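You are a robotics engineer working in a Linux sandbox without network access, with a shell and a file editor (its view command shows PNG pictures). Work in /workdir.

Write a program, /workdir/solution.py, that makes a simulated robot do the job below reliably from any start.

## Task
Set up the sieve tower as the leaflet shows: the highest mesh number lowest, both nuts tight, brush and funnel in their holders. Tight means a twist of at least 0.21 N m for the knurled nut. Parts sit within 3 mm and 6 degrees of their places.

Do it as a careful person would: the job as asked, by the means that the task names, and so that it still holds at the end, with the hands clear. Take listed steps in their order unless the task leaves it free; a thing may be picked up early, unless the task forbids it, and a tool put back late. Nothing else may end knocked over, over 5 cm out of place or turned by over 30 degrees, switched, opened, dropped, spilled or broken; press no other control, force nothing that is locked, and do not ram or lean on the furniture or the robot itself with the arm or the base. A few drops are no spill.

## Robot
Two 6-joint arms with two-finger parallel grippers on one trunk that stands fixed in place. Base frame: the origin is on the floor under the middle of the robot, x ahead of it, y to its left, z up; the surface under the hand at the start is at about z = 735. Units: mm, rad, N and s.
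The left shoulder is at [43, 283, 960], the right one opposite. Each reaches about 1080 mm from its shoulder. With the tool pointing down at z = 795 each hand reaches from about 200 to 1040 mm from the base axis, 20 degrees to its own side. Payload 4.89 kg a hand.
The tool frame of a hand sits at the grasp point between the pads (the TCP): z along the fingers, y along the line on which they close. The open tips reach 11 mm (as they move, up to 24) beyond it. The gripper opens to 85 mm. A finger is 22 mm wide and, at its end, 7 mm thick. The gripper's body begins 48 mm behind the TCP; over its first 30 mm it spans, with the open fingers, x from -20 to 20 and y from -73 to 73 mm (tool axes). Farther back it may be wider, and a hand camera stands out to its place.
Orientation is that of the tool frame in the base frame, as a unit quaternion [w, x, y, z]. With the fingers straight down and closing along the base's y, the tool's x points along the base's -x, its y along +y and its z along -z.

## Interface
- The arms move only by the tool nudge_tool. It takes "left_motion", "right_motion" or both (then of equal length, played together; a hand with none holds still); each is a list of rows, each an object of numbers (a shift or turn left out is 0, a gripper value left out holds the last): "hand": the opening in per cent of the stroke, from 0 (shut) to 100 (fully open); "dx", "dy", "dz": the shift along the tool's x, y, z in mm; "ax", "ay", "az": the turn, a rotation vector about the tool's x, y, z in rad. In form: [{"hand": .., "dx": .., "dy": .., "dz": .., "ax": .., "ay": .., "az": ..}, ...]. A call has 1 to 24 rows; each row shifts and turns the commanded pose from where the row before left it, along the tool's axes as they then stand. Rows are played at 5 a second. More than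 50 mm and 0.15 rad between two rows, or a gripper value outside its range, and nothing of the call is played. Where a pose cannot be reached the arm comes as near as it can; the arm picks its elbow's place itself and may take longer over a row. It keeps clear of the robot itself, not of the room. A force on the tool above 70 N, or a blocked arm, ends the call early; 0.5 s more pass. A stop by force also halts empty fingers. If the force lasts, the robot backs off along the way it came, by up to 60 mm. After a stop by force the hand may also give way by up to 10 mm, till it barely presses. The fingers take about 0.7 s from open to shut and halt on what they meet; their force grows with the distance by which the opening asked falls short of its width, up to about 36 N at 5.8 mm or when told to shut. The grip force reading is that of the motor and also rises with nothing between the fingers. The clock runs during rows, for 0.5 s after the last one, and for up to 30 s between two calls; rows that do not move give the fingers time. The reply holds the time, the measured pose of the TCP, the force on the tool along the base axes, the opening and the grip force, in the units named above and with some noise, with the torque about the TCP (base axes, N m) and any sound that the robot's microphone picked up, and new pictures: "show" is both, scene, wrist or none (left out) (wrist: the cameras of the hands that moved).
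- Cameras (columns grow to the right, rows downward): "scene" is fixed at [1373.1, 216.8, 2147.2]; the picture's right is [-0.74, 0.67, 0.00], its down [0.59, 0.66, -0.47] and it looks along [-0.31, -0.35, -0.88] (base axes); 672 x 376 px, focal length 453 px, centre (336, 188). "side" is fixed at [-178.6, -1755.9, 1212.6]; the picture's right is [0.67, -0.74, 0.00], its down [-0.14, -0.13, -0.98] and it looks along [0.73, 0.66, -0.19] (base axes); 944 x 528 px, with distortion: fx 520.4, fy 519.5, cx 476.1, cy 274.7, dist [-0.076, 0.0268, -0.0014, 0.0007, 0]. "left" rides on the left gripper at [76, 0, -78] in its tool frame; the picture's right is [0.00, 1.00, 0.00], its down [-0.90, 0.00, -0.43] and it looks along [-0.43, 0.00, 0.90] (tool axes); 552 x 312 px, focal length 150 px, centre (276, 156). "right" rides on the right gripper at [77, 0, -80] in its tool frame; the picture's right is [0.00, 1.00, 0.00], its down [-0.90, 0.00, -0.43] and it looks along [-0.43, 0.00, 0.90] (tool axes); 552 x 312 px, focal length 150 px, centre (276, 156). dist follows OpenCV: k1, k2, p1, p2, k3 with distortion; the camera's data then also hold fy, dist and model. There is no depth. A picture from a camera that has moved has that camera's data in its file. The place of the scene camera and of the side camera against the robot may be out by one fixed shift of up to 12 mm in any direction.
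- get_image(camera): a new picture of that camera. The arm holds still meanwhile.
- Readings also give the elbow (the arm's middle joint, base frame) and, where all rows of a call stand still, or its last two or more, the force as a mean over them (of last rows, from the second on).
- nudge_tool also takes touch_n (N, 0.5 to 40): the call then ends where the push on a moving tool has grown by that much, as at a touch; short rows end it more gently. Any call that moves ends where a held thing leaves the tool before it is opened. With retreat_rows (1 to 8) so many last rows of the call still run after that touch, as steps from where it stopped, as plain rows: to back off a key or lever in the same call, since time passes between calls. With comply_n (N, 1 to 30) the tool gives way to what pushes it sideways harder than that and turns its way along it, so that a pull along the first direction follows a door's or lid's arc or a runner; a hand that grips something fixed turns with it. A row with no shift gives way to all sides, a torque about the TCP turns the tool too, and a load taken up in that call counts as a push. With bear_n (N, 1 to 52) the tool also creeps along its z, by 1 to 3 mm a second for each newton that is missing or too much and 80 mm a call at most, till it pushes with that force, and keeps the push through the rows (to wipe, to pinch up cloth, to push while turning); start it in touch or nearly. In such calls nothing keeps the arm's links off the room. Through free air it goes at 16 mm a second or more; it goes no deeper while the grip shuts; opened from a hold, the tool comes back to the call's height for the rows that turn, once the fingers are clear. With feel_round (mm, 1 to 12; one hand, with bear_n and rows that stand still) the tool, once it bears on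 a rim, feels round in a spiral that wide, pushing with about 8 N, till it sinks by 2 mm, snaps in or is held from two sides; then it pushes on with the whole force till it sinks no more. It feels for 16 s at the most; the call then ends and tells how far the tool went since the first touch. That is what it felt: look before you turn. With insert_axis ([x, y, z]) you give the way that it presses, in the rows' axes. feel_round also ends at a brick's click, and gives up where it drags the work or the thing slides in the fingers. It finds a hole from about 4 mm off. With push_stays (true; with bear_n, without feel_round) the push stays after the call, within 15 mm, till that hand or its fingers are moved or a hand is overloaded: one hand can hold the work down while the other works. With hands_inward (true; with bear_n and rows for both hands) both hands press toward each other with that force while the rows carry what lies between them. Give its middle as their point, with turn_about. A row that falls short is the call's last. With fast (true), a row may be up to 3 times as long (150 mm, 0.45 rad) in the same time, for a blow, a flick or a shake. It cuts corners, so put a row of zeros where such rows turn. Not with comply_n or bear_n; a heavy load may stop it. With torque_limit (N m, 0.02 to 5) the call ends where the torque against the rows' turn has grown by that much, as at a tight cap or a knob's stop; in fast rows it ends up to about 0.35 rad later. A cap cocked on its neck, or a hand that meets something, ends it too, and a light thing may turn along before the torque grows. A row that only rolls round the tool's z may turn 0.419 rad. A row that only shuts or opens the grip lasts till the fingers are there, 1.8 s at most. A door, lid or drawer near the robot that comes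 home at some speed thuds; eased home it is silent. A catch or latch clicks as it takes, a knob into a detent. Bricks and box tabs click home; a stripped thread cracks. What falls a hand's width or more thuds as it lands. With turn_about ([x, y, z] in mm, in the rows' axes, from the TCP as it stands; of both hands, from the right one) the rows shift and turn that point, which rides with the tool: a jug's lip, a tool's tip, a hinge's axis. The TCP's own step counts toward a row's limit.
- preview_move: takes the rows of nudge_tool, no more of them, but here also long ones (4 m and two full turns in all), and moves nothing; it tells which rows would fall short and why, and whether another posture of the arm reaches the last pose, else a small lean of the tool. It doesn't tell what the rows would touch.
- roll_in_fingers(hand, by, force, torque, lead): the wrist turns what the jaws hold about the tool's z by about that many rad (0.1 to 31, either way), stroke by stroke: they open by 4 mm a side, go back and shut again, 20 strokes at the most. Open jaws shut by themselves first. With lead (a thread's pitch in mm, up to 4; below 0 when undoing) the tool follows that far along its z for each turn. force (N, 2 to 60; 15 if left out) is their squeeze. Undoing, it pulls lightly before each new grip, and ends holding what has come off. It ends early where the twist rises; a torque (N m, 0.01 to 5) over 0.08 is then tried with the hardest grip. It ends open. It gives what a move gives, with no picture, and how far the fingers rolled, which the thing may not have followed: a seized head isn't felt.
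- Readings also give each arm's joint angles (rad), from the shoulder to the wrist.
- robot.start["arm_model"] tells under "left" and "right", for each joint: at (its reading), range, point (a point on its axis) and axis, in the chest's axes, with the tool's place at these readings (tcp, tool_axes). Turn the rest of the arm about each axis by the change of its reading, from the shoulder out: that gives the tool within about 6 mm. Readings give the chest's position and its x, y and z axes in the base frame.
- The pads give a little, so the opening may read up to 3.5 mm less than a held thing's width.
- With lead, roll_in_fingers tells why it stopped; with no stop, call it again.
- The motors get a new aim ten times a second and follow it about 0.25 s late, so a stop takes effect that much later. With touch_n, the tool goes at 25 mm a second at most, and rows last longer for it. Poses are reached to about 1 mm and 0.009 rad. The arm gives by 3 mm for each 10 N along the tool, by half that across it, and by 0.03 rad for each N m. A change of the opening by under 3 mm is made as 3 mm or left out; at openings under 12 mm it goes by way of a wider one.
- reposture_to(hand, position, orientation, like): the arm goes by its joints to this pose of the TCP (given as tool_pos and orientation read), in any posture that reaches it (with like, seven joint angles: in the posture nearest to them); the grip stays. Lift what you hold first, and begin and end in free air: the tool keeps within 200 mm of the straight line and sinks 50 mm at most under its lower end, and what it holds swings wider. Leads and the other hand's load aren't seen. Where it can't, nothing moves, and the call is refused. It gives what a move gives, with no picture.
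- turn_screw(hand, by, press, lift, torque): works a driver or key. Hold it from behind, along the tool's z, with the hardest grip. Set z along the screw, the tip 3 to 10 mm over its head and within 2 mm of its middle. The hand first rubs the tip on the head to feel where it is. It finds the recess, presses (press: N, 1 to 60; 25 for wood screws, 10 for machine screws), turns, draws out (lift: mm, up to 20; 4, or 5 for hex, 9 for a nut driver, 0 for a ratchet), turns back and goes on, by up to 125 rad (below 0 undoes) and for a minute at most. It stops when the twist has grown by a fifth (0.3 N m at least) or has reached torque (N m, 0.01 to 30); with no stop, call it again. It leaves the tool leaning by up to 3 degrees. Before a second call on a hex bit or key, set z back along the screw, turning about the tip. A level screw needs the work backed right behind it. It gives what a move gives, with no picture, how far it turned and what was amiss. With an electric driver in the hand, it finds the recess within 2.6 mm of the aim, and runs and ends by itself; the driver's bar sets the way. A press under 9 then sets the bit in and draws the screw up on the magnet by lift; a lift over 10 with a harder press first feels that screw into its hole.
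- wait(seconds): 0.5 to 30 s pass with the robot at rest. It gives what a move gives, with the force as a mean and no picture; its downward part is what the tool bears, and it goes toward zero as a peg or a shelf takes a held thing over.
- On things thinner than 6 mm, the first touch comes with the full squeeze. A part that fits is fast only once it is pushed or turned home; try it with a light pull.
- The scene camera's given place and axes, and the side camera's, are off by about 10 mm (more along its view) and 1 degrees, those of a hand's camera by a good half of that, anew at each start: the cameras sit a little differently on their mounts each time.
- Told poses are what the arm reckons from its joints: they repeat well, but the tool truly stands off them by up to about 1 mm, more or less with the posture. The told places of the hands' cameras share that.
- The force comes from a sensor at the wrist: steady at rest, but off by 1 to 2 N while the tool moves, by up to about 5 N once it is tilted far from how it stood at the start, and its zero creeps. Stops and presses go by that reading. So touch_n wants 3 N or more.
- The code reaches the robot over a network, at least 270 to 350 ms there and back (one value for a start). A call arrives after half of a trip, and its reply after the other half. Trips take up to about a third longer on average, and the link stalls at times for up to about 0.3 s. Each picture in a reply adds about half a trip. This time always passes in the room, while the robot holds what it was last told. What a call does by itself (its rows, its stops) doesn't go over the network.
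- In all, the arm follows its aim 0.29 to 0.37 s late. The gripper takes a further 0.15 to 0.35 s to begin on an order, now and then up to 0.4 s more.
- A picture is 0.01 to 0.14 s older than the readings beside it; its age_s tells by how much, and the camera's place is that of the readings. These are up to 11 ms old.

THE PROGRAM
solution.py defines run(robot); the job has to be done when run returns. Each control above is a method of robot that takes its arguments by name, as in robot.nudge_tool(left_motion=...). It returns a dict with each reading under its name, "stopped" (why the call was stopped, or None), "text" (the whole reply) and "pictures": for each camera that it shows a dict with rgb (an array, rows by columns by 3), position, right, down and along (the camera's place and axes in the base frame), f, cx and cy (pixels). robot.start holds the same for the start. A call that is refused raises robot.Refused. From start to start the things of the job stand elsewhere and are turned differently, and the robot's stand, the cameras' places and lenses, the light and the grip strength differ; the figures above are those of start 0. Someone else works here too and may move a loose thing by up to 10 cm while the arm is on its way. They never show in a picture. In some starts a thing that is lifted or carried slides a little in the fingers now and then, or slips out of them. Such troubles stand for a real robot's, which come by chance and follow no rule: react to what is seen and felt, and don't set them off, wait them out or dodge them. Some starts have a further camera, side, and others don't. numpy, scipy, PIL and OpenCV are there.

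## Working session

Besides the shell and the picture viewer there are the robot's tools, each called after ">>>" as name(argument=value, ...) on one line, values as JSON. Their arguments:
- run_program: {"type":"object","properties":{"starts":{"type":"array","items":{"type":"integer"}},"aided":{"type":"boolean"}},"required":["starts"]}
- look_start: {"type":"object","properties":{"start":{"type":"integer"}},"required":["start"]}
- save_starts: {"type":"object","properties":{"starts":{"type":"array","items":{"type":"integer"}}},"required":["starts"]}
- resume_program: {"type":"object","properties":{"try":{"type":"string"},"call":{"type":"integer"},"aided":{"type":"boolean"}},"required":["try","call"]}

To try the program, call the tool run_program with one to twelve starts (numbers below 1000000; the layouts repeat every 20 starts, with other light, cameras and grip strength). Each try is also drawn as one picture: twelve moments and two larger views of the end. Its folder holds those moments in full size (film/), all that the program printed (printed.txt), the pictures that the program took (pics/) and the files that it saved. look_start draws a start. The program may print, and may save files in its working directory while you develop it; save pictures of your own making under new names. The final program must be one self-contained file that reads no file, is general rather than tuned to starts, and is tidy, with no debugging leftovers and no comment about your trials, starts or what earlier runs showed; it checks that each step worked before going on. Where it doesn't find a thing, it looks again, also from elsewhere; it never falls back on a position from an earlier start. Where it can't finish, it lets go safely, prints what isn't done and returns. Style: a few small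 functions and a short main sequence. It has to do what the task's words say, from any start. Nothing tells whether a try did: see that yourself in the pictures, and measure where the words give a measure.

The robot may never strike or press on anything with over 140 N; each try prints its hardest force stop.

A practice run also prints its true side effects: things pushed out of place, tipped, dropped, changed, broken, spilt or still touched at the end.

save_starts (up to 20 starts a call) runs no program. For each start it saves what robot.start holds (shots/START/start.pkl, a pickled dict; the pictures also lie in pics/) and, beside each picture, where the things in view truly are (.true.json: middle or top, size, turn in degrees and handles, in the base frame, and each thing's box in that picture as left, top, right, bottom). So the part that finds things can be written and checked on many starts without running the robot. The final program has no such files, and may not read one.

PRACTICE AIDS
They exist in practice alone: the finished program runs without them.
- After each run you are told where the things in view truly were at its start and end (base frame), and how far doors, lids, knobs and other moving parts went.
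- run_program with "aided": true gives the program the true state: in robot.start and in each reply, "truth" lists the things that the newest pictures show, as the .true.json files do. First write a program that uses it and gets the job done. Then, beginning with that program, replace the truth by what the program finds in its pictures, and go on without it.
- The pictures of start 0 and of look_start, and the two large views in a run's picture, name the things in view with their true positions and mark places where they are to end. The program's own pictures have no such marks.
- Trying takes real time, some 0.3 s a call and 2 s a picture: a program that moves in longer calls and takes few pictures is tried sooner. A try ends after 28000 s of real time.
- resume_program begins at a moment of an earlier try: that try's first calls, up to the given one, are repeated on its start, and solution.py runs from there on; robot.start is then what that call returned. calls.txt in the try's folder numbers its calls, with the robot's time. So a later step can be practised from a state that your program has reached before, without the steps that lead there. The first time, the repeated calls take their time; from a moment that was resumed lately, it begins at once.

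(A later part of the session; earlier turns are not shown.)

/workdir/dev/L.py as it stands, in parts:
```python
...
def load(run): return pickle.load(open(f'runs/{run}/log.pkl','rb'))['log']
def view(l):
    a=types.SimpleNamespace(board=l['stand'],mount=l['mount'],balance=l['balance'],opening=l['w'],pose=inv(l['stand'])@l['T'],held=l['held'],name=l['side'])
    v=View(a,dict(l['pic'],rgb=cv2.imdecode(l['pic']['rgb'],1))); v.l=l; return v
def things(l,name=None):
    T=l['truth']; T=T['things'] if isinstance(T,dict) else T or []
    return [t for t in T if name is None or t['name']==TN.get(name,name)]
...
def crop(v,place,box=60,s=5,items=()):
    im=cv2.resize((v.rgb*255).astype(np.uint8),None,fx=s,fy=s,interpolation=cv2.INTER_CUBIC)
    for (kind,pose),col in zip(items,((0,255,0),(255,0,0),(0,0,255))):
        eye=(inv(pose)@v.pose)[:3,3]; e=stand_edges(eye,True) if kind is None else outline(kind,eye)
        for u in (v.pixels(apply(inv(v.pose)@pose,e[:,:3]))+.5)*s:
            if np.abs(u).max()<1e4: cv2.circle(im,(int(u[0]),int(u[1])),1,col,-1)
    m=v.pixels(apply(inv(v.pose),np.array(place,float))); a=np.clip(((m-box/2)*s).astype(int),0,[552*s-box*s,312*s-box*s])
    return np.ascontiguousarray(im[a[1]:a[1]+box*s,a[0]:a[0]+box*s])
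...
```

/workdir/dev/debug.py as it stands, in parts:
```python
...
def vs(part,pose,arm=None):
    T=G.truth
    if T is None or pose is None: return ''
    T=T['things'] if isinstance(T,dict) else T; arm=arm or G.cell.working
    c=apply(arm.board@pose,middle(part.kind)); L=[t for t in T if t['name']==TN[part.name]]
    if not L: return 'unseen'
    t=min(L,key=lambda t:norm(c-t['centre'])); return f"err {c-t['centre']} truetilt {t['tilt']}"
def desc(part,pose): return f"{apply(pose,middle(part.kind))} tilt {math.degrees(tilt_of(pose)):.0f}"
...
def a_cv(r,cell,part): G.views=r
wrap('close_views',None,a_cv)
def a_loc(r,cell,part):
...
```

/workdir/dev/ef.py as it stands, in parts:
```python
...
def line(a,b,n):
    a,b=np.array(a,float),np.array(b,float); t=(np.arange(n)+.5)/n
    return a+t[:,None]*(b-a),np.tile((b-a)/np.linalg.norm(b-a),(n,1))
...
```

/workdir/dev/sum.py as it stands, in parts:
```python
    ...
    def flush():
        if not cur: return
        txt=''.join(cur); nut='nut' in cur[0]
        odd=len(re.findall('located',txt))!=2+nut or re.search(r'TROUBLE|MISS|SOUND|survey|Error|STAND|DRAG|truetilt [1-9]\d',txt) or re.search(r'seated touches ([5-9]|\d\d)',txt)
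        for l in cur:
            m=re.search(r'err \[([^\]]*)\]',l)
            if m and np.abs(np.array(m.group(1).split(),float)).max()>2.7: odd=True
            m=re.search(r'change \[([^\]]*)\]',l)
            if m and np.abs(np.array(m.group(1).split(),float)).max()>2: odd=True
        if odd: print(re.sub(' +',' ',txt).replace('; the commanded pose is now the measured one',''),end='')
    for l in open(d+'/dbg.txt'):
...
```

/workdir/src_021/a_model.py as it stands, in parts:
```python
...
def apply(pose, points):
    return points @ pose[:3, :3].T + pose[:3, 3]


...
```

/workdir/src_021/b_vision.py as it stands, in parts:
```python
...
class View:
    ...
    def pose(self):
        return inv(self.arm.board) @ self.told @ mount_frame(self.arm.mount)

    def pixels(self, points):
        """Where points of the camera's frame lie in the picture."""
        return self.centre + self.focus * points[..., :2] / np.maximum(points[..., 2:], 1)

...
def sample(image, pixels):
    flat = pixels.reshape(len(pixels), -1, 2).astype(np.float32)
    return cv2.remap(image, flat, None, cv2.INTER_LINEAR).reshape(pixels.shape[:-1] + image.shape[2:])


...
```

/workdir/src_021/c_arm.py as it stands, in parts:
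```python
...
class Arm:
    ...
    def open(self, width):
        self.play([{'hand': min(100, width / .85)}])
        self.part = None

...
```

>>> run_program(starts=[60,67,76,64,65,62,73,66,72], aided=true)

```text
start 60: the program ran to its end; ended at 1601 s after 527 calls; force stops 0; side effects: none; picture: runs/021_start60/film.png
truly, at the start (base frame, mm): catch pan middle [591.0, 222.0, 759.0], turned -100.0 degrees; purple sieve middle [614.0, 416.0, 757.0], turned -74.0 degrees; blue sieve middle [812.0, 398.0, 757.0], turned 78.0 degrees; teal sieve middle [531.0, 309.0, 757.0], turned 26.0 degrees; green sieve middle [720.0, 423.0, 757.0], turned 54.0 degrees; yellow sieve middle [528.0, 408.0, 757.0], turned 78.0 degrees; orange sieve middle [715.0, 207.0, 757.0], turned -117.0 degrees; red sieve middle [579.0, 128.0, 757.0], turned 108.0 degrees; sieve lid middle [536.0, -101.0, 758.0], turned -88.0 degrees; clamp bar middle [660.0, -202.0, 752.0], turned -86.0 degrees; rubber buffer middle [583.0, -239.0, 753.0], turned 88.0 degrees; rubber buffer middle [535.0, -252.0, 753.0], turned -16.0 degrees; sieve brush middle [730.0, -257.0, 795.0], turned -90.0 degrees; powder funnel middle [803.0, -102.0, 780.0], turned -90.0 degrees; knurled nut middle [805.0, -259.0, 753.0], turned 167.0 degrees; knurled nut middle [600.0, -315.0, 753.0], turned 116.0 degrees
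truly, at the end (base frame, mm): catch pan middle [591.0, 222.0, 759.0], turned -100.0 degrees; purple sieve middle [614.0, 416.0, 757.0], turned -74.0 degrees; blue sieve middle [812.0, 398.0, 757.0], turned 78.0 degrees; teal sieve middle [531.0, 309.0, 757.0], turned 26.0 degrees; green sieve middle [720.0, 423.0, 757.0], turned 54.0 degrees; yellow sieve middle [528.0, 408.0, 757.0], turned 78.0 degrees; orange sieve middle [715.0, 207.0, 757.0], turned -117.0 degrees; red sieve middle [579.0, 128.0, 757.0], turned 108.0 degrees; sieve lid middle [536.0, -101.0, 758.0], turned -88.0 degrees; clamp bar middle [725.0, 48.0, 918.0], turned 90.0 degrees; rubber buffer middle [583.0, -239.0, 753.0], turned 88.0 degrees; rubber buffer middle [726.0, -22.0, 929.0], turned 156.0 degrees; sieve brush middle [730.0, -257.0, 795.0], turned -90.0 degrees; powder funnel middle [803.0, -102.0, 780.0], turned -90.0 degrees; knurled nut middle [805.0, -259.0, 753.0], turned 167.0 degrees; knurled nut middle [726.0, -22.0, 942.0], turned 98.0 degrees
clamp bar: the clamp bar is not seen between the fingers
Stopped: experiment over
Not done: catch pan, sieve 325, sieve 200, sieve 150, sieve 100, sieve 80, sieve 60, sieve 40, lid, left buffer, left nut, funnel, brush

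start 67: the program ran to its end; ended at 826 s after 407 calls; force stops 0; side effects: none; picture: runs/021_start67/film.png
truly, at the start (base frame, mm): catch pan middle [296.0, 266.0, 759.0], turned 47.0 degrees; purple sieve middle [426.0, 350.0, 757.0], turned -76.0 degrees; blue sieve middle [327.0, 493.0, 757.0], turned -12.0 degrees; teal sieve middle [520.0, 451.0, 757.0], turned 99.0 degrees; green sieve middle [426.0, 442.0, 757.0], turned -76.0 degrees; yellow sieve middle [301.0, 378.0, 757.0], turned -131.0 degrees; orange sieve middle [522.0, 258.0, 757.0], turned -85.0 degrees; red sieve middle [426.0, 258.0, 757.0], turned -76.0 degrees; sieve lid middle [282.0, 149.0, 758.0], turned -51.0 degrees; clamp bar middle [454.0, -91.0, 752.0], turned 24.0 degrees; rubber buffer middle [419.0, -286.0, 753.0], turned -64.0 degrees; rubber buffer middle [467.0, -248.0, 753.0], turned -54.0 degrees; sieve brush middle [480.0, -207.0, 795.0], turned -90.0 degrees; powder funnel middle [281.0, 60.0, 780.0], turned 123.0 degrees; knurled nut middle [323.0, -271.0, 753.0], turned 24.0 degrees; knurled nut middle [260.0, -208.0, 748.0], turned 96.0 degrees
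truly, at the end (base frame, mm): catch pan middle [296.0, 266.0, 759.0], turned 47.0 degrees; purple sieve middle [426.0, 350.0, 757.0], turned -76.0 degrees; blue sieve middle [327.0, 493.0, 757.0], turned -12.0 degrees; teal sieve middle [520.0, 451.0, 757.0], turned 99.0 degrees; green sieve middle [426.0, 442.0, 757.0], turned -76.0 degrees; yellow sieve middle [301.0, 378.0, 757.0], turned -131.0 degrees; orange sieve middle [522.0, 258.0, 757.0], turned -85.0 degrees; red sieve middle [426.0, 258.0, 757.0], turned -76.0 degrees; sieve lid middle [282.0, 149.0, 758.0], turned -52.0 degrees; clamp bar middle [476.0, 97.0, 918.0], turned 90.0 degrees; rubber buffer middle [419.0, -286.0, 753.0], turned -64.0 degrees; rubber buffer middle [476.0, 168.0, 929.0], turned -113.0 degrees; sieve brush middle [480.0, -207.0, 795.0], turned -90.0 degrees; powder funnel middle [281.0, 60.0, 780.0], turned 123.0 degrees; knurled nut middle [476.0, 28.0, 949.0], turned 23.0 degrees; knurled nut middle [476.0, 168.0, 942.0], turned -83.0 degrees
Stopped: experiment over
Not done: catch pan, sieve 325, sieve 200, sieve 150, sieve 100, sieve 80, sieve 60, sieve 40, lid, right buffer, funnel, brush

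start 76: the program ran to its end; ended at 1167 s after 541 calls; force stops 0; side effects: none; picture: runs/021_start76/film.png
truly, at the start (base frame, mm): catch pan middle [367.0, 189.0, 759.0], turned -36.0 degrees; purple sieve middle [476.0, 300.0, 757.0], turned -76.0 degrees; blue sieve middle [627.0, 315.0, 757.0], turned 109.0 degrees; teal sieve middle [380.0, 300.0, 757.0], turned -85.0 degrees; green sieve middle [486.0, 421.0, 757.0], turned 19.0 degrees; yellow sieve middle [393.0, 440.0, 757.0], turned -174.0 degrees; orange sieve middle [572.0, 208.0, 757.0], turned -85.0 degrees; red sieve middle [476.0, 208.0, 757.0], turned -76.0 degrees; sieve lid middle [317.0, 1.0, 756.0], turned 48.0 degrees; clamp bar middle [306.0, -187.0, 740.0], turned -92.0 degrees; rubber buffer middle [426.0, -347.0, 753.0], turned 33.0 degrees; rubber buffer middle [362.0, -279.0, 753.0], turned 43.0 degrees; sieve brush middle [530.0, -257.0, 795.0], turned -90.0 degrees; powder funnel middle [495.0, -113.0, 780.0], turned -152.0 degrees; knurled nut middle [343.0, -328.0, 753.0], turned -104.0 degrees; knurled nut middle [403.0, -121.0, 753.0], turned -175.0 degrees
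truly, at the end (base frame, mm): catch pan middle [367.0, 189.0, 759.0], turned -36.0 degrees; purple sieve middle [476.0, 300.0, 757.0], turned -76.0 degrees; blue sieve middle [627.0, 315.0, 757.0], turned 109.0 degrees; teal sieve middle [380.0, 300.0, 757.0], turned -85.0 degrees; green sieve middle [486.0, 421.0, 757.0], turned 19.0 degrees; yellow sieve middle [393.0, 440.0, 757.0], turned -174.0 degrees; orange sieve middle [572.0, 208.0, 757.0], turned -85.0 degrees; red sieve middle [476.0, 208.0, 757.0], turned -76.0 degrees; sieve lid middle [316.0, 1.0, 756.0], turned 48.0 degrees; clamp bar middle [526.0, 47.0, 918.0], turned 89.0 degrees; rubber buffer middle [526.0, -22.0, 929.0], turned 112.0 degrees; rubber buffer middle [527.0, 118.0, 929.0], turned 132.0 degrees; sieve brush middle [530.0, -257.0, 795.0], turned -90.0 degrees; powder funnel middle [495.0, -113.0, 780.0], turned -152.0 degrees; knurled nut middle [526.0, 118.0, 949.0], turned -67.0 degrees; knurled nut middle [526.0, -22.0, 949.0], turned -175.0 degrees
clamp bar: something is in the way
clamp bar: something is in the way
clamp bar: something is in the way
clamp bar: something is in the way
clamp bar: something is in the way
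clamp bar: something is in the way
clamp bar: something is in the way
clamp bar: something is in the way
clamp bar: something is in the way
Stopped: experiment over
Not done: catch pan, sieve 325, sieve 200, sieve 150, sieve 100, sieve 80, sieve 60, sieve 40, lid, funnel, brush

start 64: the program ran to its end; ended at 1147 s after 553 calls; force stops 0; side effects: none; picture: runs/021_start64/film.png
truly, at the start (base frame, mm): catch pan middle [399.0, 215.0, 759.0], turned -78.0 degrees; purple sieve middle [476.0, 300.0, 757.0], turned -76.0 degrees; blue sieve middle [580.0, 349.0, 757.0], turned -17.0 degrees; teal sieve middle [380.0, 300.0, 757.0], turned -85.0 degrees; green sieve middle [476.0, 392.0, 757.0], turned -76.0 degrees; yellow sieve middle [386.0, 379.0, 757.0], turned 5.0 degrees; orange sieve middle [572.0, 208.0, 757.0], turned -85.0 degrees; red sieve middle [372.0, 120.0, 757.0], turned -80.0 degrees; sieve lid middle [326.0, -53.0, 758.0], turned -67.0 degrees; clamp bar middle [456.0, -145.0, 752.0], turned -162.0 degrees; rubber buffer middle [379.0, -295.0, 753.0], turned 13.0 degrees; rubber buffer middle [582.0, -168.0, 753.0], turned 59.0 degrees; sieve brush middle [530.0, -257.0, 795.0], turned -90.0 degrees; powder funnel middle [603.0, -102.0, 780.0], turned -90.0 degrees; knurled nut middle [557.0, -302.0, 753.0], turned 133.0 degrees; knurled nut middle [365.0, -230.0, 753.0], turned 0.0 degrees
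truly, at the end (base frame, mm): catch pan middle [399.0, 215.0, 759.0], turned -78.0 degrees; purple sieve middle [476.0, 300.0, 757.0], turned -76.0 degrees; blue sieve middle [580.0, 349.0, 757.0], turned -17.0 degrees; teal sieve middle [380.0, 300.0, 757.0], turned -85.0 degrees; green sieve middle [476.0, 392.0, 757.0], turned -76.0 degrees; yellow sieve middle [386.0, 379.0, 757.0], turned 5.0 degrees; orange sieve middle [572.0, 208.0, 757.0], turned -85.0 degrees; red sieve middle [372.0, 120.0, 757.0], turned -81.0 degrees; sieve lid middle [326.0, -53.0, 758.0], turned -67.0 degrees; clamp bar middle [456.0, -142.0, 752.0], turned -163.0 degrees; rubber buffer middle [379.0, -295.0, 753.0], turned 13.0 degrees; rubber buffer middle [582.0, -168.0, 753.0], turned 59.0 degrees; sieve brush middle [470.0, 114.0, 811.0], turned -7.0 degrees; powder funnel middle [469.0, -18.0, 796.0], turned 18.0 degrees; knurled nut middle [557.0, -302.0, 753.0], turned 133.0 degrees; knurled nut middle [365.0, -230.0, 753.0], turned 0.0 degrees
brush: the brush is not seen between the fingers
brush: the brush is not seen between the fingers
brush: the brush is not seen between the fingers
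brush: the brush is not seen between the fingers
brush: the held thing left the tool
brush: the held thing left the tool
funnel: the held thing left the tool
Stopped: experiment over
Not done: catch pan, sieve 325, sieve 200, sieve 150, sieve 100, sieve 80, sieve 60, sieve 40, lid, clamp bar, right buffer, left buffer, right nut, left nut

start 65: the program ran to its end; ended at 338 s after 162 calls; force stops 0; side effects: none; picture: runs/021_start65/film.png
truly, at the start (base frame, mm): catch pan middle [454.0, 208.0, 759.0], turned 85.0 degrees; purple sieve middle [476.0, 300.0, 757.0], turned -76.0 degrees; blue sieve middle [579.0, 321.0, 757.0], turned 6.0 degrees; teal sieve middle [361.0, 315.0, 757.0], turned 178.0 degrees; green sieve middle [516.0, 416.0, 757.0], turned 48.0 degrees; yellow sieve middle [386.0, 439.0, 757.0], turned -164.0 degrees; orange sieve middle [386.0, 52.0, 757.0], turned 136.0 degrees; red sieve middle [561.0, 203.0, 757.0], turned -133.0 degrees; sieve lid middle [347.0, -106.0, 758.0], turned -98.0 degrees; clamp bar middle [402.0, -323.0, 752.0], turned 165.0 degrees; rubber buffer middle [401.0, -218.0, 753.0], turned 88.0 degrees; rubber buffer middle [337.0, -188.0, 753.0], turned 105.0 degrees; sieve brush middle [530.0, -257.0, 795.0], turned -90.0 degrees; powder funnel middle [513.0, -107.0, 780.0], turned 150.0 degrees; knurled nut middle [449.0, -247.0, 753.0], turned -98.0 degrees; knurled nut middle [585.0, -237.0, 753.0], turned 64.0 degrees
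truly, at the end (base frame, mm): catch pan middle [454.0, 208.0, 759.0], turned 85.0 degrees; purple sieve middle [476.0, 300.0, 757.0], turned -76.0 degrees; blue sieve middle [579.0, 321.0, 757.0], turned 6.0 degrees; teal sieve middle [361.0, 315.0, 757.0], turned 178.0 degrees; green sieve middle [516.0, 416.0, 757.0], turned 48.0 degrees; yellow sieve middle [386.0, 439.0, 757.0], turned -164.0 degrees; orange sieve middle [386.0, 52.0, 757.0], turned 136.0 degrees; red sieve middle [561.0, 203.0, 757.0], turned -133.0 degrees; sieve lid middle [347.0, -106.0, 758.0], turned -98.0 degrees; clamp bar middle [402.0, -323.0, 752.0], turned 165.0 degrees; rubber buffer middle [401.0, -218.0, 753.0], turned 88.0 degrees; rubber buffer middle [337.0, -188.0, 753.0], turned 105.0 degrees; sieve brush middle [470.0, 114.0, 811.0], turned -90.0 degrees; powder funnel middle [513.0, -107.0, 780.0], turned 150.0 degrees; knurled nut middle [449.0, -247.0, 753.0], turned -98.0 degrees; knurled nut middle [585.0, -237.0, 753.0], turned 64.0 degrees
Stopped: experiment over
Not done: catch pan, sieve 325, sieve 200, sieve 150, sieve 100, sieve 80, sieve 60, sieve 40, lid, clamp bar, right buffer, left buffer, right nut, left nut, funnel

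start 62: the program ran to its end; ended at 1198 s after 518 calls; force stops 0; side effects: none; picture: runs/021_start62/film.png
truly, at the start (base frame, mm): catch pan middle [307.0, 121.0, 759.0], turned 127.0 degrees; purple sieve middle [529.0, 390.0, 757.0], turned -91.0 degrees; blue sieve middle [551.0, 290.0, 757.0], turned 0.0 degrees; teal sieve middle [330.0, 300.0, 757.0], turned -85.0 degrees; green sieve middle [425.0, 293.0, 757.0], turned 73.0 degrees; yellow sieve middle [371.0, 427.0, 757.0], turned -34.0 degrees; orange sieve middle [522.0, 208.0, 757.0], turned -85.0 degrees; red sieve middle [426.0, 208.0, 757.0], turned -76.0 degrees; sieve lid middle [283.0, 28.0, 758.0], turned -80.0 degrees; clamp bar middle [410.0, -202.0, 752.0], turned -86.0 degrees; rubber buffer middle [289.0, -167.0, 753.0], turned -59.0 degrees; rubber buffer middle [515.0, -239.0, 753.0], turned 110.0 degrees; sieve brush middle [480.0, -257.0, 795.0], turned -90.0 degrees; powder funnel middle [553.0, -102.0, 780.0], turned -90.0 degrees; knurled nut middle [503.0, -341.0, 753.0], turned -52.0 degrees; knurled nut middle [322.0, -300.0, 753.0], turned -111.0 degrees
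truly, at the end (base frame, mm): catch pan middle [307.0, 121.0, 759.0], turned 127.0 degrees; purple sieve middle [529.0, 390.0, 757.0], turned -91.0 degrees; blue sieve middle [551.0, 290.0, 757.0], turned 1.0 degrees; teal sieve middle [330.0, 300.0, 757.0], turned -85.0 degrees; green sieve middle [425.0, 293.0, 757.0], turned 73.0 degrees; yellow sieve middle [371.0, 427.0, 757.0], turned -34.0 degrees; orange sieve middle [522.0, 208.0, 757.0], turned -85.0 degrees; red sieve middle [426.0, 208.0, 757.0], turned -76.0 degrees; sieve lid middle [283.0, 28.0, 758.0], turned -80.0 degrees; clamp bar middle [476.0, 48.0, 918.0], turned 90.0 degrees; rubber buffer middle [476.0, -21.0, 929.0], turned 112.0 degrees; rubber buffer middle [515.0, -239.0, 753.0], turned 110.0 degrees; sieve brush middle [480.0, -257.0, 795.0], turned -90.0 degrees; powder funnel middle [553.0, -102.0, 780.0], turned -90.0 degrees; knurled nut middle [503.0, -341.0, 753.0], turned -51.0 degrees; knurled nut middle [476.0, -22.0, 949.0], turned -56.0 degrees
right nut: the right nut is not seen between the fingers
right nut: the right nut is not seen between the fingers
right nut: the right nut is not seen between the fingers
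right nut: the right nut is not seen between the fingers
right nut: the right nut is not seen between the fingers
right nut: the right nut is not seen between the fingers
right nut: the right nut is not seen between the fingers
right nut: the right nut is not seen between the fingers
Stopped: experiment over
Not done: catch pan, sieve 325, sieve 200, sieve 150, sieve 100, sieve 80, sieve 60, sieve 40, lid, left buffer, left nut, funnel, brush

start 73: the program ran to its end; ended at 861 s after 406 calls; force stops 0; side effects: none; picture: runs/021_start73/film.png
truly, at the start (base frame, mm): catch pan middle [377.0, 237.0, 759.0], turned -94.0 degrees; purple sieve middle [617.0, 446.0, 757.0], turned 153.0 degrees; blue sieve middle [508.0, 339.0, 757.0], turned -89.0 degrees; teal sieve middle [355.0, 333.0, 757.0], turned 75.0 degrees; green sieve middle [520.0, 481.0, 757.0], turned 31.0 degrees; yellow sieve middle [377.0, 505.0, 755.0], turned -170.0 degrees; orange sieve middle [600.0, 253.0, 757.0], turned 134.0 degrees; red sieve middle [453.0, 264.0, 757.0], turned -177.0 degrees; sieve lid middle [472.0, -55.0, 758.0], turned 167.0 degrees; clamp bar middle [581.0, -195.0, 752.0], turned 89.0 degrees; rubber buffer middle [485.0, -224.0, 753.0], turned 168.0 degrees; rubber buffer middle [314.0, -147.0, 745.0], turned -89.0 degrees; sieve brush middle [530.0, -207.0, 795.0], turned -90.0 degrees; powder funnel middle [603.0, -52.0, 780.0], turned -90.0 degrees; knurled nut middle [454.0, -297.0, 753.0], turned -118.0 degrees; knurled nut middle [328.0, -272.0, 753.0], turned 140.0 degrees
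truly, at the end (base frame, mm): catch pan middle [377.0, 237.0, 759.0], turned -94.0 degrees; purple sieve middle [617.0, 446.0, 757.0], turned 153.0 degrees; blue sieve middle [508.0, 339.0, 757.0], turned -89.0 degrees; teal sieve middle [355.0, 333.0, 757.0], turned 75.0 degrees; green sieve middle [520.0, 481.0, 757.0], turned 31.0 degrees; yellow sieve middle [377.0, 506.0, 754.0], turned -170.0 degrees; orange sieve middle [600.0, 253.0, 757.0], turned 134.0 degrees; red sieve middle [453.0, 264.0, 757.0], turned -177.0 degrees; sieve lid middle [472.0, -55.0, 758.0], turned 167.0 degrees; clamp bar middle [525.0, 98.0, 918.0], turned 90.0 degrees; rubber buffer middle [526.0, 29.0, 929.0], turned -107.0 degrees; rubber buffer middle [526.0, 168.0, 929.0], turned -23.0 degrees; sieve brush middle [530.0, -207.0, 795.0], turned -90.0 degrees; powder funnel middle [603.0, -52.0, 780.0], turned -90.0 degrees; knurled nut middle [454.0, -297.0, 753.0], turned -118.0 degrees; knurled nut middle [526.0, 28.0, 949.0], turned -176.0 degrees
Stopped: experiment over
Not done: catch pan, sieve 325, sieve 200, sieve 150, sieve 100, sieve 80, sieve 60, sieve 40, lid, left nut, funnel, brush

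start 66: the program ran to its end; ended at 1058 s after 489 calls; force stops 0; side effects: none; picture: runs/021_start66/film.png
truly, at the start (base frame, mm): catch pan middle [478.0, 259.0, 759.0], turned -44.0 degrees; purple sieve middle [441.0, 355.0, 757.0], turned -88.0 degrees; blue sieve middle [564.0, 481.0, 757.0], turned 107.0 degrees; teal sieve middle [318.0, 350.0, 755.0], turned 107.0 degrees; green sieve middle [573.0, 388.0, 757.0], turned -59.0 degrees; yellow sieve middle [394.0, 440.0, 757.0], turned -86.0 degrees; orange sieve middle [380.0, 240.0, 757.0], turned -90.0 degrees; red sieve middle [399.0, 150.0, 757.0], turned -1.0 degrees; sieve lid middle [328.0, 20.0, 758.0], turned -127.0 degrees; clamp bar middle [460.0, -119.0, 752.0], turned 113.0 degrees; rubber buffer middle [576.0, -288.0, 753.0], turned -66.0 degrees; rubber buffer middle [481.0, -301.0, 753.0], turned -120.0 degrees; sieve brush middle [530.0, -207.0, 795.0], turned -90.0 degrees; powder funnel middle [603.0, -52.0, 780.0], turned -90.0 degrees; knurled nut middle [369.0, -199.0, 753.0], turned -81.0 degrees; knurled nut middle [384.0, -266.0, 753.0], turned 71.0 degrees
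truly, at the end (base frame, mm): catch pan middle [526.0, 98.0, 776.0], turned 1.0 degrees; purple sieve middle [526.0, 98.0, 794.0], turned -41.0 degrees; blue sieve middle [526.0, 97.0, 809.0], turned 153.0 degrees; teal sieve middle [526.0, 98.0, 824.0], turned 153.0 degrees; green sieve middle [573.0, 388.0, 757.0], turned -59.0 degrees; yellow sieve middle [394.0, 440.0, 757.0], turned -86.0 degrees; orange sieve middle [380.0, 240.0, 757.0], turned -90.0 degrees; red sieve middle [399.0, 150.0, 757.0], turned -1.0 degrees; sieve lid middle [328.0, 20.0, 758.0], turned -127.0 degrees; clamp bar middle [460.0, -119.0, 752.0], turned 113.0 degrees; rubber buffer middle [576.0, -288.0, 753.0], turned -66.0 degrees; rubber buffer middle [481.0, -301.0, 753.0], turned -120.0 degrees; sieve brush middle [469.0, 164.0, 811.0], turned -123.0 degrees; powder funnel middle [603.0, -52.0, 780.0], turned -90.0 degrees; knurled nut middle [369.0, -199.0, 753.0], turned -81.0 degrees; knurled nut middle [384.0, -266.0, 753.0], turned 71.0 degrees
brush: the held thing left the tool
brush: the brush is not seen between the fingers
Stopped: experiment over
Not done: sieve 100, sieve 80, sieve 60, sieve 40, lid, clamp bar, right buffer, left buffer, right nut, left nut, funnel

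start 72: the program ran to its end; ended at 690 s after 333 calls; force stops 0; side effects: none; picture: runs/021_start72/film.png
truly, at the start (base frame, mm): catch pan middle [588.0, 170.0, 759.0], turned -54.0 degrees; purple sieve middle [630.0, 305.0, 757.0], turned 0.0 degrees; blue sieve middle [802.0, 356.0, 757.0], turned 8.0 degrees; teal sieve middle [518.0, 299.0, 755.0], turned 68.0 degrees; green sieve middle [707.0, 396.0, 757.0], turned -55.0 degrees; yellow sieve middle [537.0, 406.0, 757.0], turned -50.0 degrees; orange sieve middle [772.0, 208.0, 757.0], turned -85.0 degrees; red sieve middle [601.0, 37.0, 757.0], turned -90.0 degrees; sieve lid middle [580.0, -112.0, 758.0], turned -90.0 degrees; clamp bar middle [571.0, -310.0, 752.0], turned -152.0 degrees; rubber buffer middle [594.0, -199.0, 753.0], turned -146.0 degrees; rubber buffer middle [785.0, -336.0, 753.0], turned 3.0 degrees; sieve brush middle [730.0, -257.0, 795.0], turned -90.0 degrees; powder funnel middle [803.0, -102.0, 780.0], turned -90.0 degrees; knurled nut middle [639.0, -131.0, 753.0], turned 103.0 degrees; knurled nut middle [719.0, -314.0, 753.0], turned 30.0 degrees
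truly, at the end (base frame, mm): catch pan middle [588.0, 170.0, 759.0], turned -54.0 degrees; purple sieve middle [630.0, 305.0, 757.0], turned 0.0 degrees; blue sieve middle [802.0, 356.0, 757.0], turned 8.0 degrees; teal sieve middle [517.0, 299.0, 755.0], turned 68.0 degrees; green sieve middle [707.0, 396.0, 757.0], turned -55.0 degrees; yellow sieve middle [537.0, 406.0, 757.0], turned -50.0 degrees; orange sieve middle [772.0, 208.0, 757.0], turned -85.0 degrees; red sieve middle [601.0, 37.0, 757.0], turned -90.0 degrees; sieve lid middle [580.0, -112.0, 758.0], turned -90.0 degrees; clamp bar middle [571.0, -310.0, 752.0], turned -152.0 degrees; rubber buffer middle [726.0, -22.0, 919.0], turned 112.0 degrees; rubber buffer middle [726.0, -23.0, 931.0], turned 4.0 degrees; sieve brush middle [730.0, -257.0, 795.0], turned -90.0 degrees; powder funnel middle [803.0, -102.0, 780.0], turned -90.0 degrees; knurled nut middle [726.0, -22.0, 949.0], turned 105.0 degrees; knurled nut middle [719.0, -314.0, 753.0], turned 30.0 degrees
Stopped: experiment over
Not done: catch pan, sieve 325, sieve 200, sieve 150, sieve 100, sieve 80, sieve 60, sieve 40, lid, clamp bar, left buffer, left nut, funnel, brush
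```

```bash
cd /workdir; sh() { echo "##### $1"; sed -n '/LAYOUT/,$p' runs/021_start$1/dbg.txt | sed 's/  */ /g; s/<run_path>.Trouble://; s/; the commanded pose is now the measured one//; s/truetilt/tt/' | cut -c1-150; }; sh 76 | head -60; sh 60 | sed -n '/under nut/,/== right buffer/p'; grep -h "under nut" runs/021_*/dbg.txt
```

```text
##### 76
 LAYOUT 16
== clamp bar call 102 clock 176 real 717
 located [27, 28] right [-219.7 -234.7 740. ] tilt 0 like 0.90 ex 0.77 err [-0.1 0. 0.5] tt 0 
 plan NONE
 DRAGGED [-232.5 -222. 740. ] tilt 0
 located [29, 30] right [-231.4 -222.6 740. ] tilt 0 like 0.87 ex 0.80 err [0.2 0.1 0.5] tt 0 
 plan right to [ 0. 0. 913.] angles [ 0. -0. 88.6]
 TROUBLE 134  something is in the way [-231.6 -223. 762.9] w 39.9
 located [31, 32] right [-231.8 -222.4 740. ] tilt 0 like 0.90 ex 0.78 err [-0.1 0.4 0.5] tt 0 
 plan right to [ 0. 0. 913.] angles [ -0. 0. -91.3]
 TROUBLE 148  something is in the way [-231.4 -222.3 762.9] w 39.9
 located [33, 34] right [-231.6 -222.4 740. ] tilt 0 like 0.92 ex 0.82 err [0.1 0.3 0.5] tt 0 
 plan right to [ 0. 0. 913.] angles [-0. 0. 88.7]
 TROUBLE 163  something is in the way [-231. -222.5 762.8] w 39.9
 located [35, 36] right [-231.5 -222.7 740. ] tilt 0 like 0.87 ex 0.81 err [0.2 0.1 0.5] tt 0 
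 plan right to [ 0. 0. 913.] angles [ -0. 0. -91.3]
 TROUBLE 178  something is in the way [-231.6 -222.7 762.8] w 39.9
 located [37, 38] right [-231.6 -222.6 740. ] tilt 0 like 0.91 ex 0.77 err [0.1 0.1 0.5] tt 0 
 plan right to [ 0. 0. 913.] angles [-0. 0. 88.7]
 TROUBLE 193  something is in the way [-230.9 -222.7 763.1] w 39.9
 located [39, 40] right [-231.3 -222.7 740. ] tilt 0 like 0.87 ex 0.80 err [0.4 0.1 0.5] tt 0 
 plan right to [ 0. 0. 913.] angles [ 0. 0. -91.4]
 TROUBLE 208  something is in the way [-231. -222.2 762.9] w 39.9
 located [41, 42] right [-231.6 -222.6 740. ] tilt 0 like 0.91 ex 0.75 err [0.1 0.1 0.5] tt 0 
 plan right to [ 0. 0. 913.] angles [-0. 0. 88.7]
 TROUBLE 223  something is in the way [-231.3 -222.8 762.7] w 39.9
 located [43, 44] right [-231.6 -222.7 740. ] tilt 0 like 0.91 ex 0.80 err [0.1 0.1 0.5] tt 0 
 plan right to [ 0. 0. 913.] angles [ -0. 0. -91.3]
 TROUBLE 237  something is in the way [-231.3 -222.8 762.8] w 39.9
 located [45, 46] right [-231.3 -222.7 740. ] tilt 0 like 0.87 ex 0.79 err [0.4 0.1 0.5] tt 0 
 plan right to [ 0. 0. 913.] angles [ 0. -0. 88.7]
 TROUBLE 251  something is in the way [-231. -222.9 762.9] w 39.9
 located [47, 48] right [-231.7 -222.5 740. ] tilt 0 like 0.92 ex 0.81 err [-0. 0.3 0.5] tt 0 
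 plan right to [ 0. 0. 913.] angles [ -0. 0. -91.3]
 picked 49 w 24.1 shift [ 1.2 0.2 -0. ] err [1.2 0.5 0.5] tt 0
 hold 50 w 24.1 change [0. 0. 0. 0. 0. 0.] err [ 0.2 -0.6 0.5] tt 1 angles [-0. 0. 90.3]
 seated touches 1 [0.4] [0. 0.2 0.4] F [-0.6, 0.5, 1.3]
 located [51, 52] right [ -0. 0.1 918. ] tilt 0 like 0.74 ex 0.77 err [ 0. -0.6 0.4] tt 0 GOAL
== right buffer call 293 clock 700 real 1176
 located [53, 54] right [ -99.3 -394.8 753. ] tilt 0 like 0.83 ex 0.82 err [ 0.1 -0.3 0.5] tt 0 
 plan right to [ 0. -70. 923.] angles [ 0. -0. 0.2]
 picked 55 w 19.6 shift [-0.5 0.8 0. ] err [-0.4 0.5 0.5] tt 0
 hold 56 w 19.2 change [0. 0. 0. 0. 0. 0.] err [ 0.4 -0.8 0.3] tt 0 angles [-0.2 -0.3 90.3]
 INJECT [ 1.4 -0.5 0. ]
 seated touches 5 [26.1 25. 25.9 25.4 -1.5] [-0.7 1.5 -1.5] F [-0.3, 0.6, 0.4]
 located [57, 58] right [ 0.2 -69.3 930.1] tilt 0 like 0.63 ex 0.66 err [0.1 0.1 1.6] tt 0 GOAL
== left buffer call 366 clock 831 real 1315
 located [59, 60] right [-163.4 -327.1 753. ] tilt 0 like 0.83 ex 0.83 err [ 0.1 -0.5 0.5] tt 0 
 plan right to [ 0. 70. 923.] angles [ 0. -0. 0.2]
 picked 61 w 19.6 shift [0. 0.5 0. ] err [ 0.1 -0. 0.5] tt 0
 hold 62 w 19.6 change [0. 0. 0. 0. 0. 0.] err [-0.4 -0.5 0.6] tt 1 angles [-0.4 0.2 89.9]
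 INJECT [0.8 1.3 0. ]
 seated touches 1 [0.1] [-0.4 -0.6 0.1] F [0.7, 0.6, 0.5]
 located [63, 64] left [ 0.2 70.4 928.9] tilt 0 like 0.63 ex 0.74 err [ 1. -1. 0.5] tt 0 GOAL
== right nut call 426 clock 947 real 1424
 located [65, 66] right [-122.7 -169.1 753.5] tilt 0 like 0.88 ex 0.78 err [ 0.1 -0.5 1. ] tt 0 
 plan right to [ 0. -70. 935.] angles [0. 0. 0.5]
 picked 67 w 28.0 shift [ 0.4 -0.2 0. ] err [ 0.5 -0.7 1. ] tt 0
 hold 68 w 28.0 change [0. 0. 0. 0. 0. 0.] err [ 0.5 -0.2 1.2] tt 1 angles [ 0.2 0.2 -0. ]
 under nut 60 False err [141.7 217.5 175.8] tt 0
 TAKE OFF
 roll [725.1, -21.5, 965.0] ['clock: 922.9', 'fingers rolled: -15.533', 'strokes: 6']
 roll [724.9, -21.8, 967.7] ['clock: 988.1', 'fingers rolled: -12.566', 'strokes: 5']
 roll [725.2, -21.6, 974.7] ['clock: 1050.0', 'fingers rolled: -12.566', 'strokes: 5', 'stopped: it has come off its thread and is still held']
 TROUBLE 328 NoneType: None [ 0.5 -70.1 974.9] w 26.0
== right buffer call 342 clock 1082 real 1939
 under nut 85 True err [-1.3 0.5 -0.2] tt 0
END calls 527 clock 1601 real 2614 pics 86 undone ['catch pan', 'sieve 325', 'sieve 200', 'sieve 150', 'sieve 100', 'sieve 80', 'sieve 60', 'sieve 40'
  under nut 60 False err [141.7 217.5 175.8] truetilt 0
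  under nut 85 True err [-1.3  0.5 -0.2] truetilt 0
  under nut 77 True err [-0.7 -1.1 -0.8] truetilt 0
  under nut 48 False err [  -0.  -140.     0.4] truetilt 0
  under nut 58 True err [-1.2  0.8  0.5] truetilt 0
  under nut 60 True err [-0.5 -0.3  0.3] truetilt 0
  under nut 71 True err [-0.1 -0.6  0.5] truetilt 0
  under nut 78 True err [-0.2 -1.5  0.6] truetilt 0
```

```bash
cd /workdir; export OMP_NUM_THREADS=1; cat > /tmp/a.py <<'E'
exec(open('/workdir/dev/L.py').read())
L=load('021_start76'); ims=[]
for i in (47,48,49):
    v=view(L[i]); c=np.array([-235,-222,740.]); im=crop(v,c,150,3); ims.append(im)
cv2.imwrite('v/a.png',np.hstack(ims)[...,::-1])
print(things(L[49]))
E
python3 /tmp/a.py | cut -c1-900; sed -n '131,136p' runs/021_start76/calls.txt | cut -c1-300
```

```text
[{'name': 'catch pan', 'centre': [367.0, 189.0, 759.0], 'size': [59.0, 59.0, 25.0], 'yaw': -36.0, 'tilt': 0, 'foot_top_z': [747.0, 772.0]}, {'name': 'purple sieve', 'centre': [476.0, 300.0, 757.0], 'size': [59.0, 59.0, 20.0], 'yaw': -76.0, 'tilt': 0, 'foot_top_z': [747.0, 767.0]}, {'name': 'blue sieve', 'centre': [627.0, 315.0, 757.0], 'size': [59.0, 59.0, 20.0], 'yaw': 109.0, 'tilt': 0, 'foot_top_z': [747.0, 767.0]}, {'name': 'teal sieve', 'centre': [380.0, 300.0, 757.0], 'size': [59.0, 59.0, 20.0], 'yaw': -85.0, 'tilt': 0, 'foot_top_z': [747.0, 767.0]}, {'name': 'green sieve', 'centre': [486.0, 421.0, 757.0], 'size': [59.0, 59.0, 20.0], 'yaw': 19.0, 'tilt': 0, 'foot_top_z': [747.0, 767.0]}, {'name': 'yellow sieve', 'centre': [393.0, 440.0, 757.0], 'size': [59.0, 59.0, 20.0], 'yaw': -174.0, 'tilt': 0, 'foot_top_z': [747.0, 767.0]}, {'name': 'orange sieve', 'centre': [572.0, 208.0, 757.0
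131 282.6 s nudge_tool
132 287.1 s nudge_tool
133 289.6 s nudge_tool
134 291.1 s nudge_tool
135 293.6 s nudge_tool
136 297.8 s nudge_tool
```

View /workdir/v/a.png

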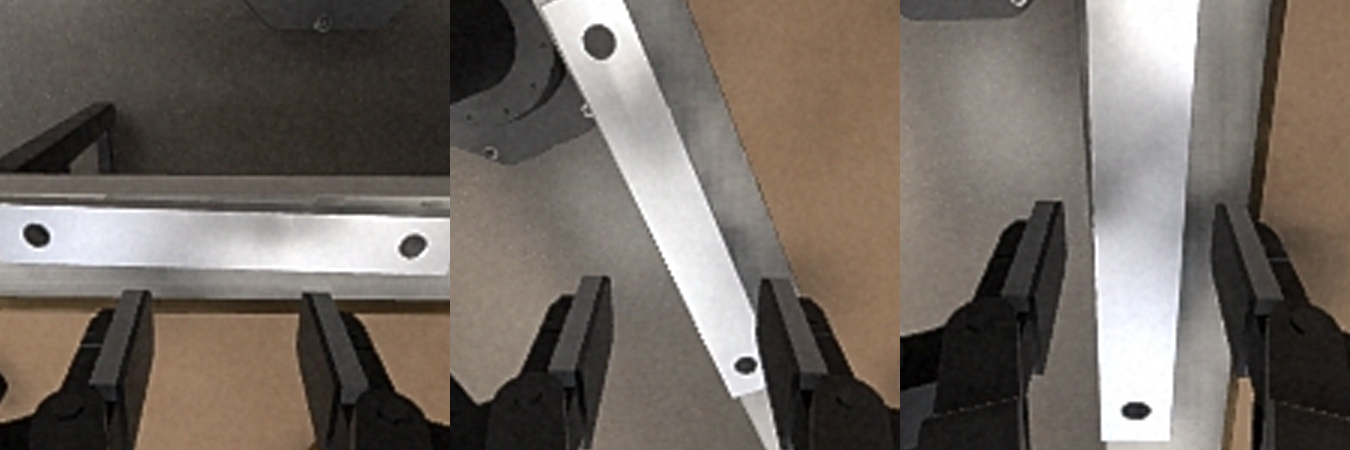

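```bash
cd /workdir; export OMP_NUM_THREADS=1; cat > /tmp/a.py <<'E'
exec(open('/workdir/dev/L.py').read())
rows=[]
for run,ids in (('021_start76',(27,28,47,48)),('018_start36',None),('021_start67',None),('021_start73',None),('021_start72',(19,22))):
    L=load(run)
    if not ids: ids=[i for i,l in enumerate(L) if l['tag']=='close_views' and (inv(l['stand'])@l['T'])[0,3]<-195 and (inv(l['stand'])@l['T'])[2,3]<860][:4]
    ims=[]
    for i in ids:
        v=view(L[i]); y0=v.pose[1,3]
        xs,ys=np.meshgrid(np.arange(-290,-190,1/3),np.arange(y0-30,y0+30,1/3)); P=np.stack([xs,ys,0*xs+735],-1)
        im=(sample(v.rgb,v.pixels(apply(inv(v.pose),P)))*255).astype(np.uint8).copy()
        for x in range(-290,-190,10): cv2.line(im,((x+290)*3,0),((x+290)*3,14 if x==-250 else 6),(255,0,0),1)
        cv2.putText(im,'%s %d cam %.0f %.0f'%(run[-2:],i,v.pose[0,3],v.pose[2,3]),(5,170),0,.5,(0,255,0),1); ims.append(im)
    ims+= [np.zeros((180,300,3),np.uint8)]*(4-len(ims)); rows.append(np.hstack([im[:180,:300] for im in ims]))
cv2.imwrite('v/a.png',np.vstack(rows)[...,::-1])
E
python3 /tmp/a.py; grep -h -A3 DRAGGED runs/01[78]*/dbg.txt | grep -v plan | cut -c1-140 | head
```

```text
  DRAGGED [-238.1 -234.3  740. ] tilt 0
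  located [29, 30] right [-236.2 -233.5  740. ] tilt 0 like 0.87 ex 0.77 err [0.1 0.8 0.7] truetilt 0 
  picked 31 w 24.0 shift [-0.7 -0.5 -0. ] err [-0.6  0.4  0.7] truetilt 0
--
  DRAGGED [-238.3 -233.6  740. ] tilt 0
  located [104, 105] right [-236.1 -233.3  740. ] tilt 0 like 0.90 ex 0.74 err [-0.7 -0.5  0.4] truetilt 0 
  picked 106 w 24.1 shift [ 0.2 -0.3  0. ] err [-0.5 -0.7  0.4] truetilt 0
--
  DRAGGED [ 18.4   2.8 775.5] tilt 180
  located [71, 72] left [  0.1   0.6 786.9] tilt 4 like 0.58 ex 0.39 err [180.1 130.8  28.2] truetilt 0 
```

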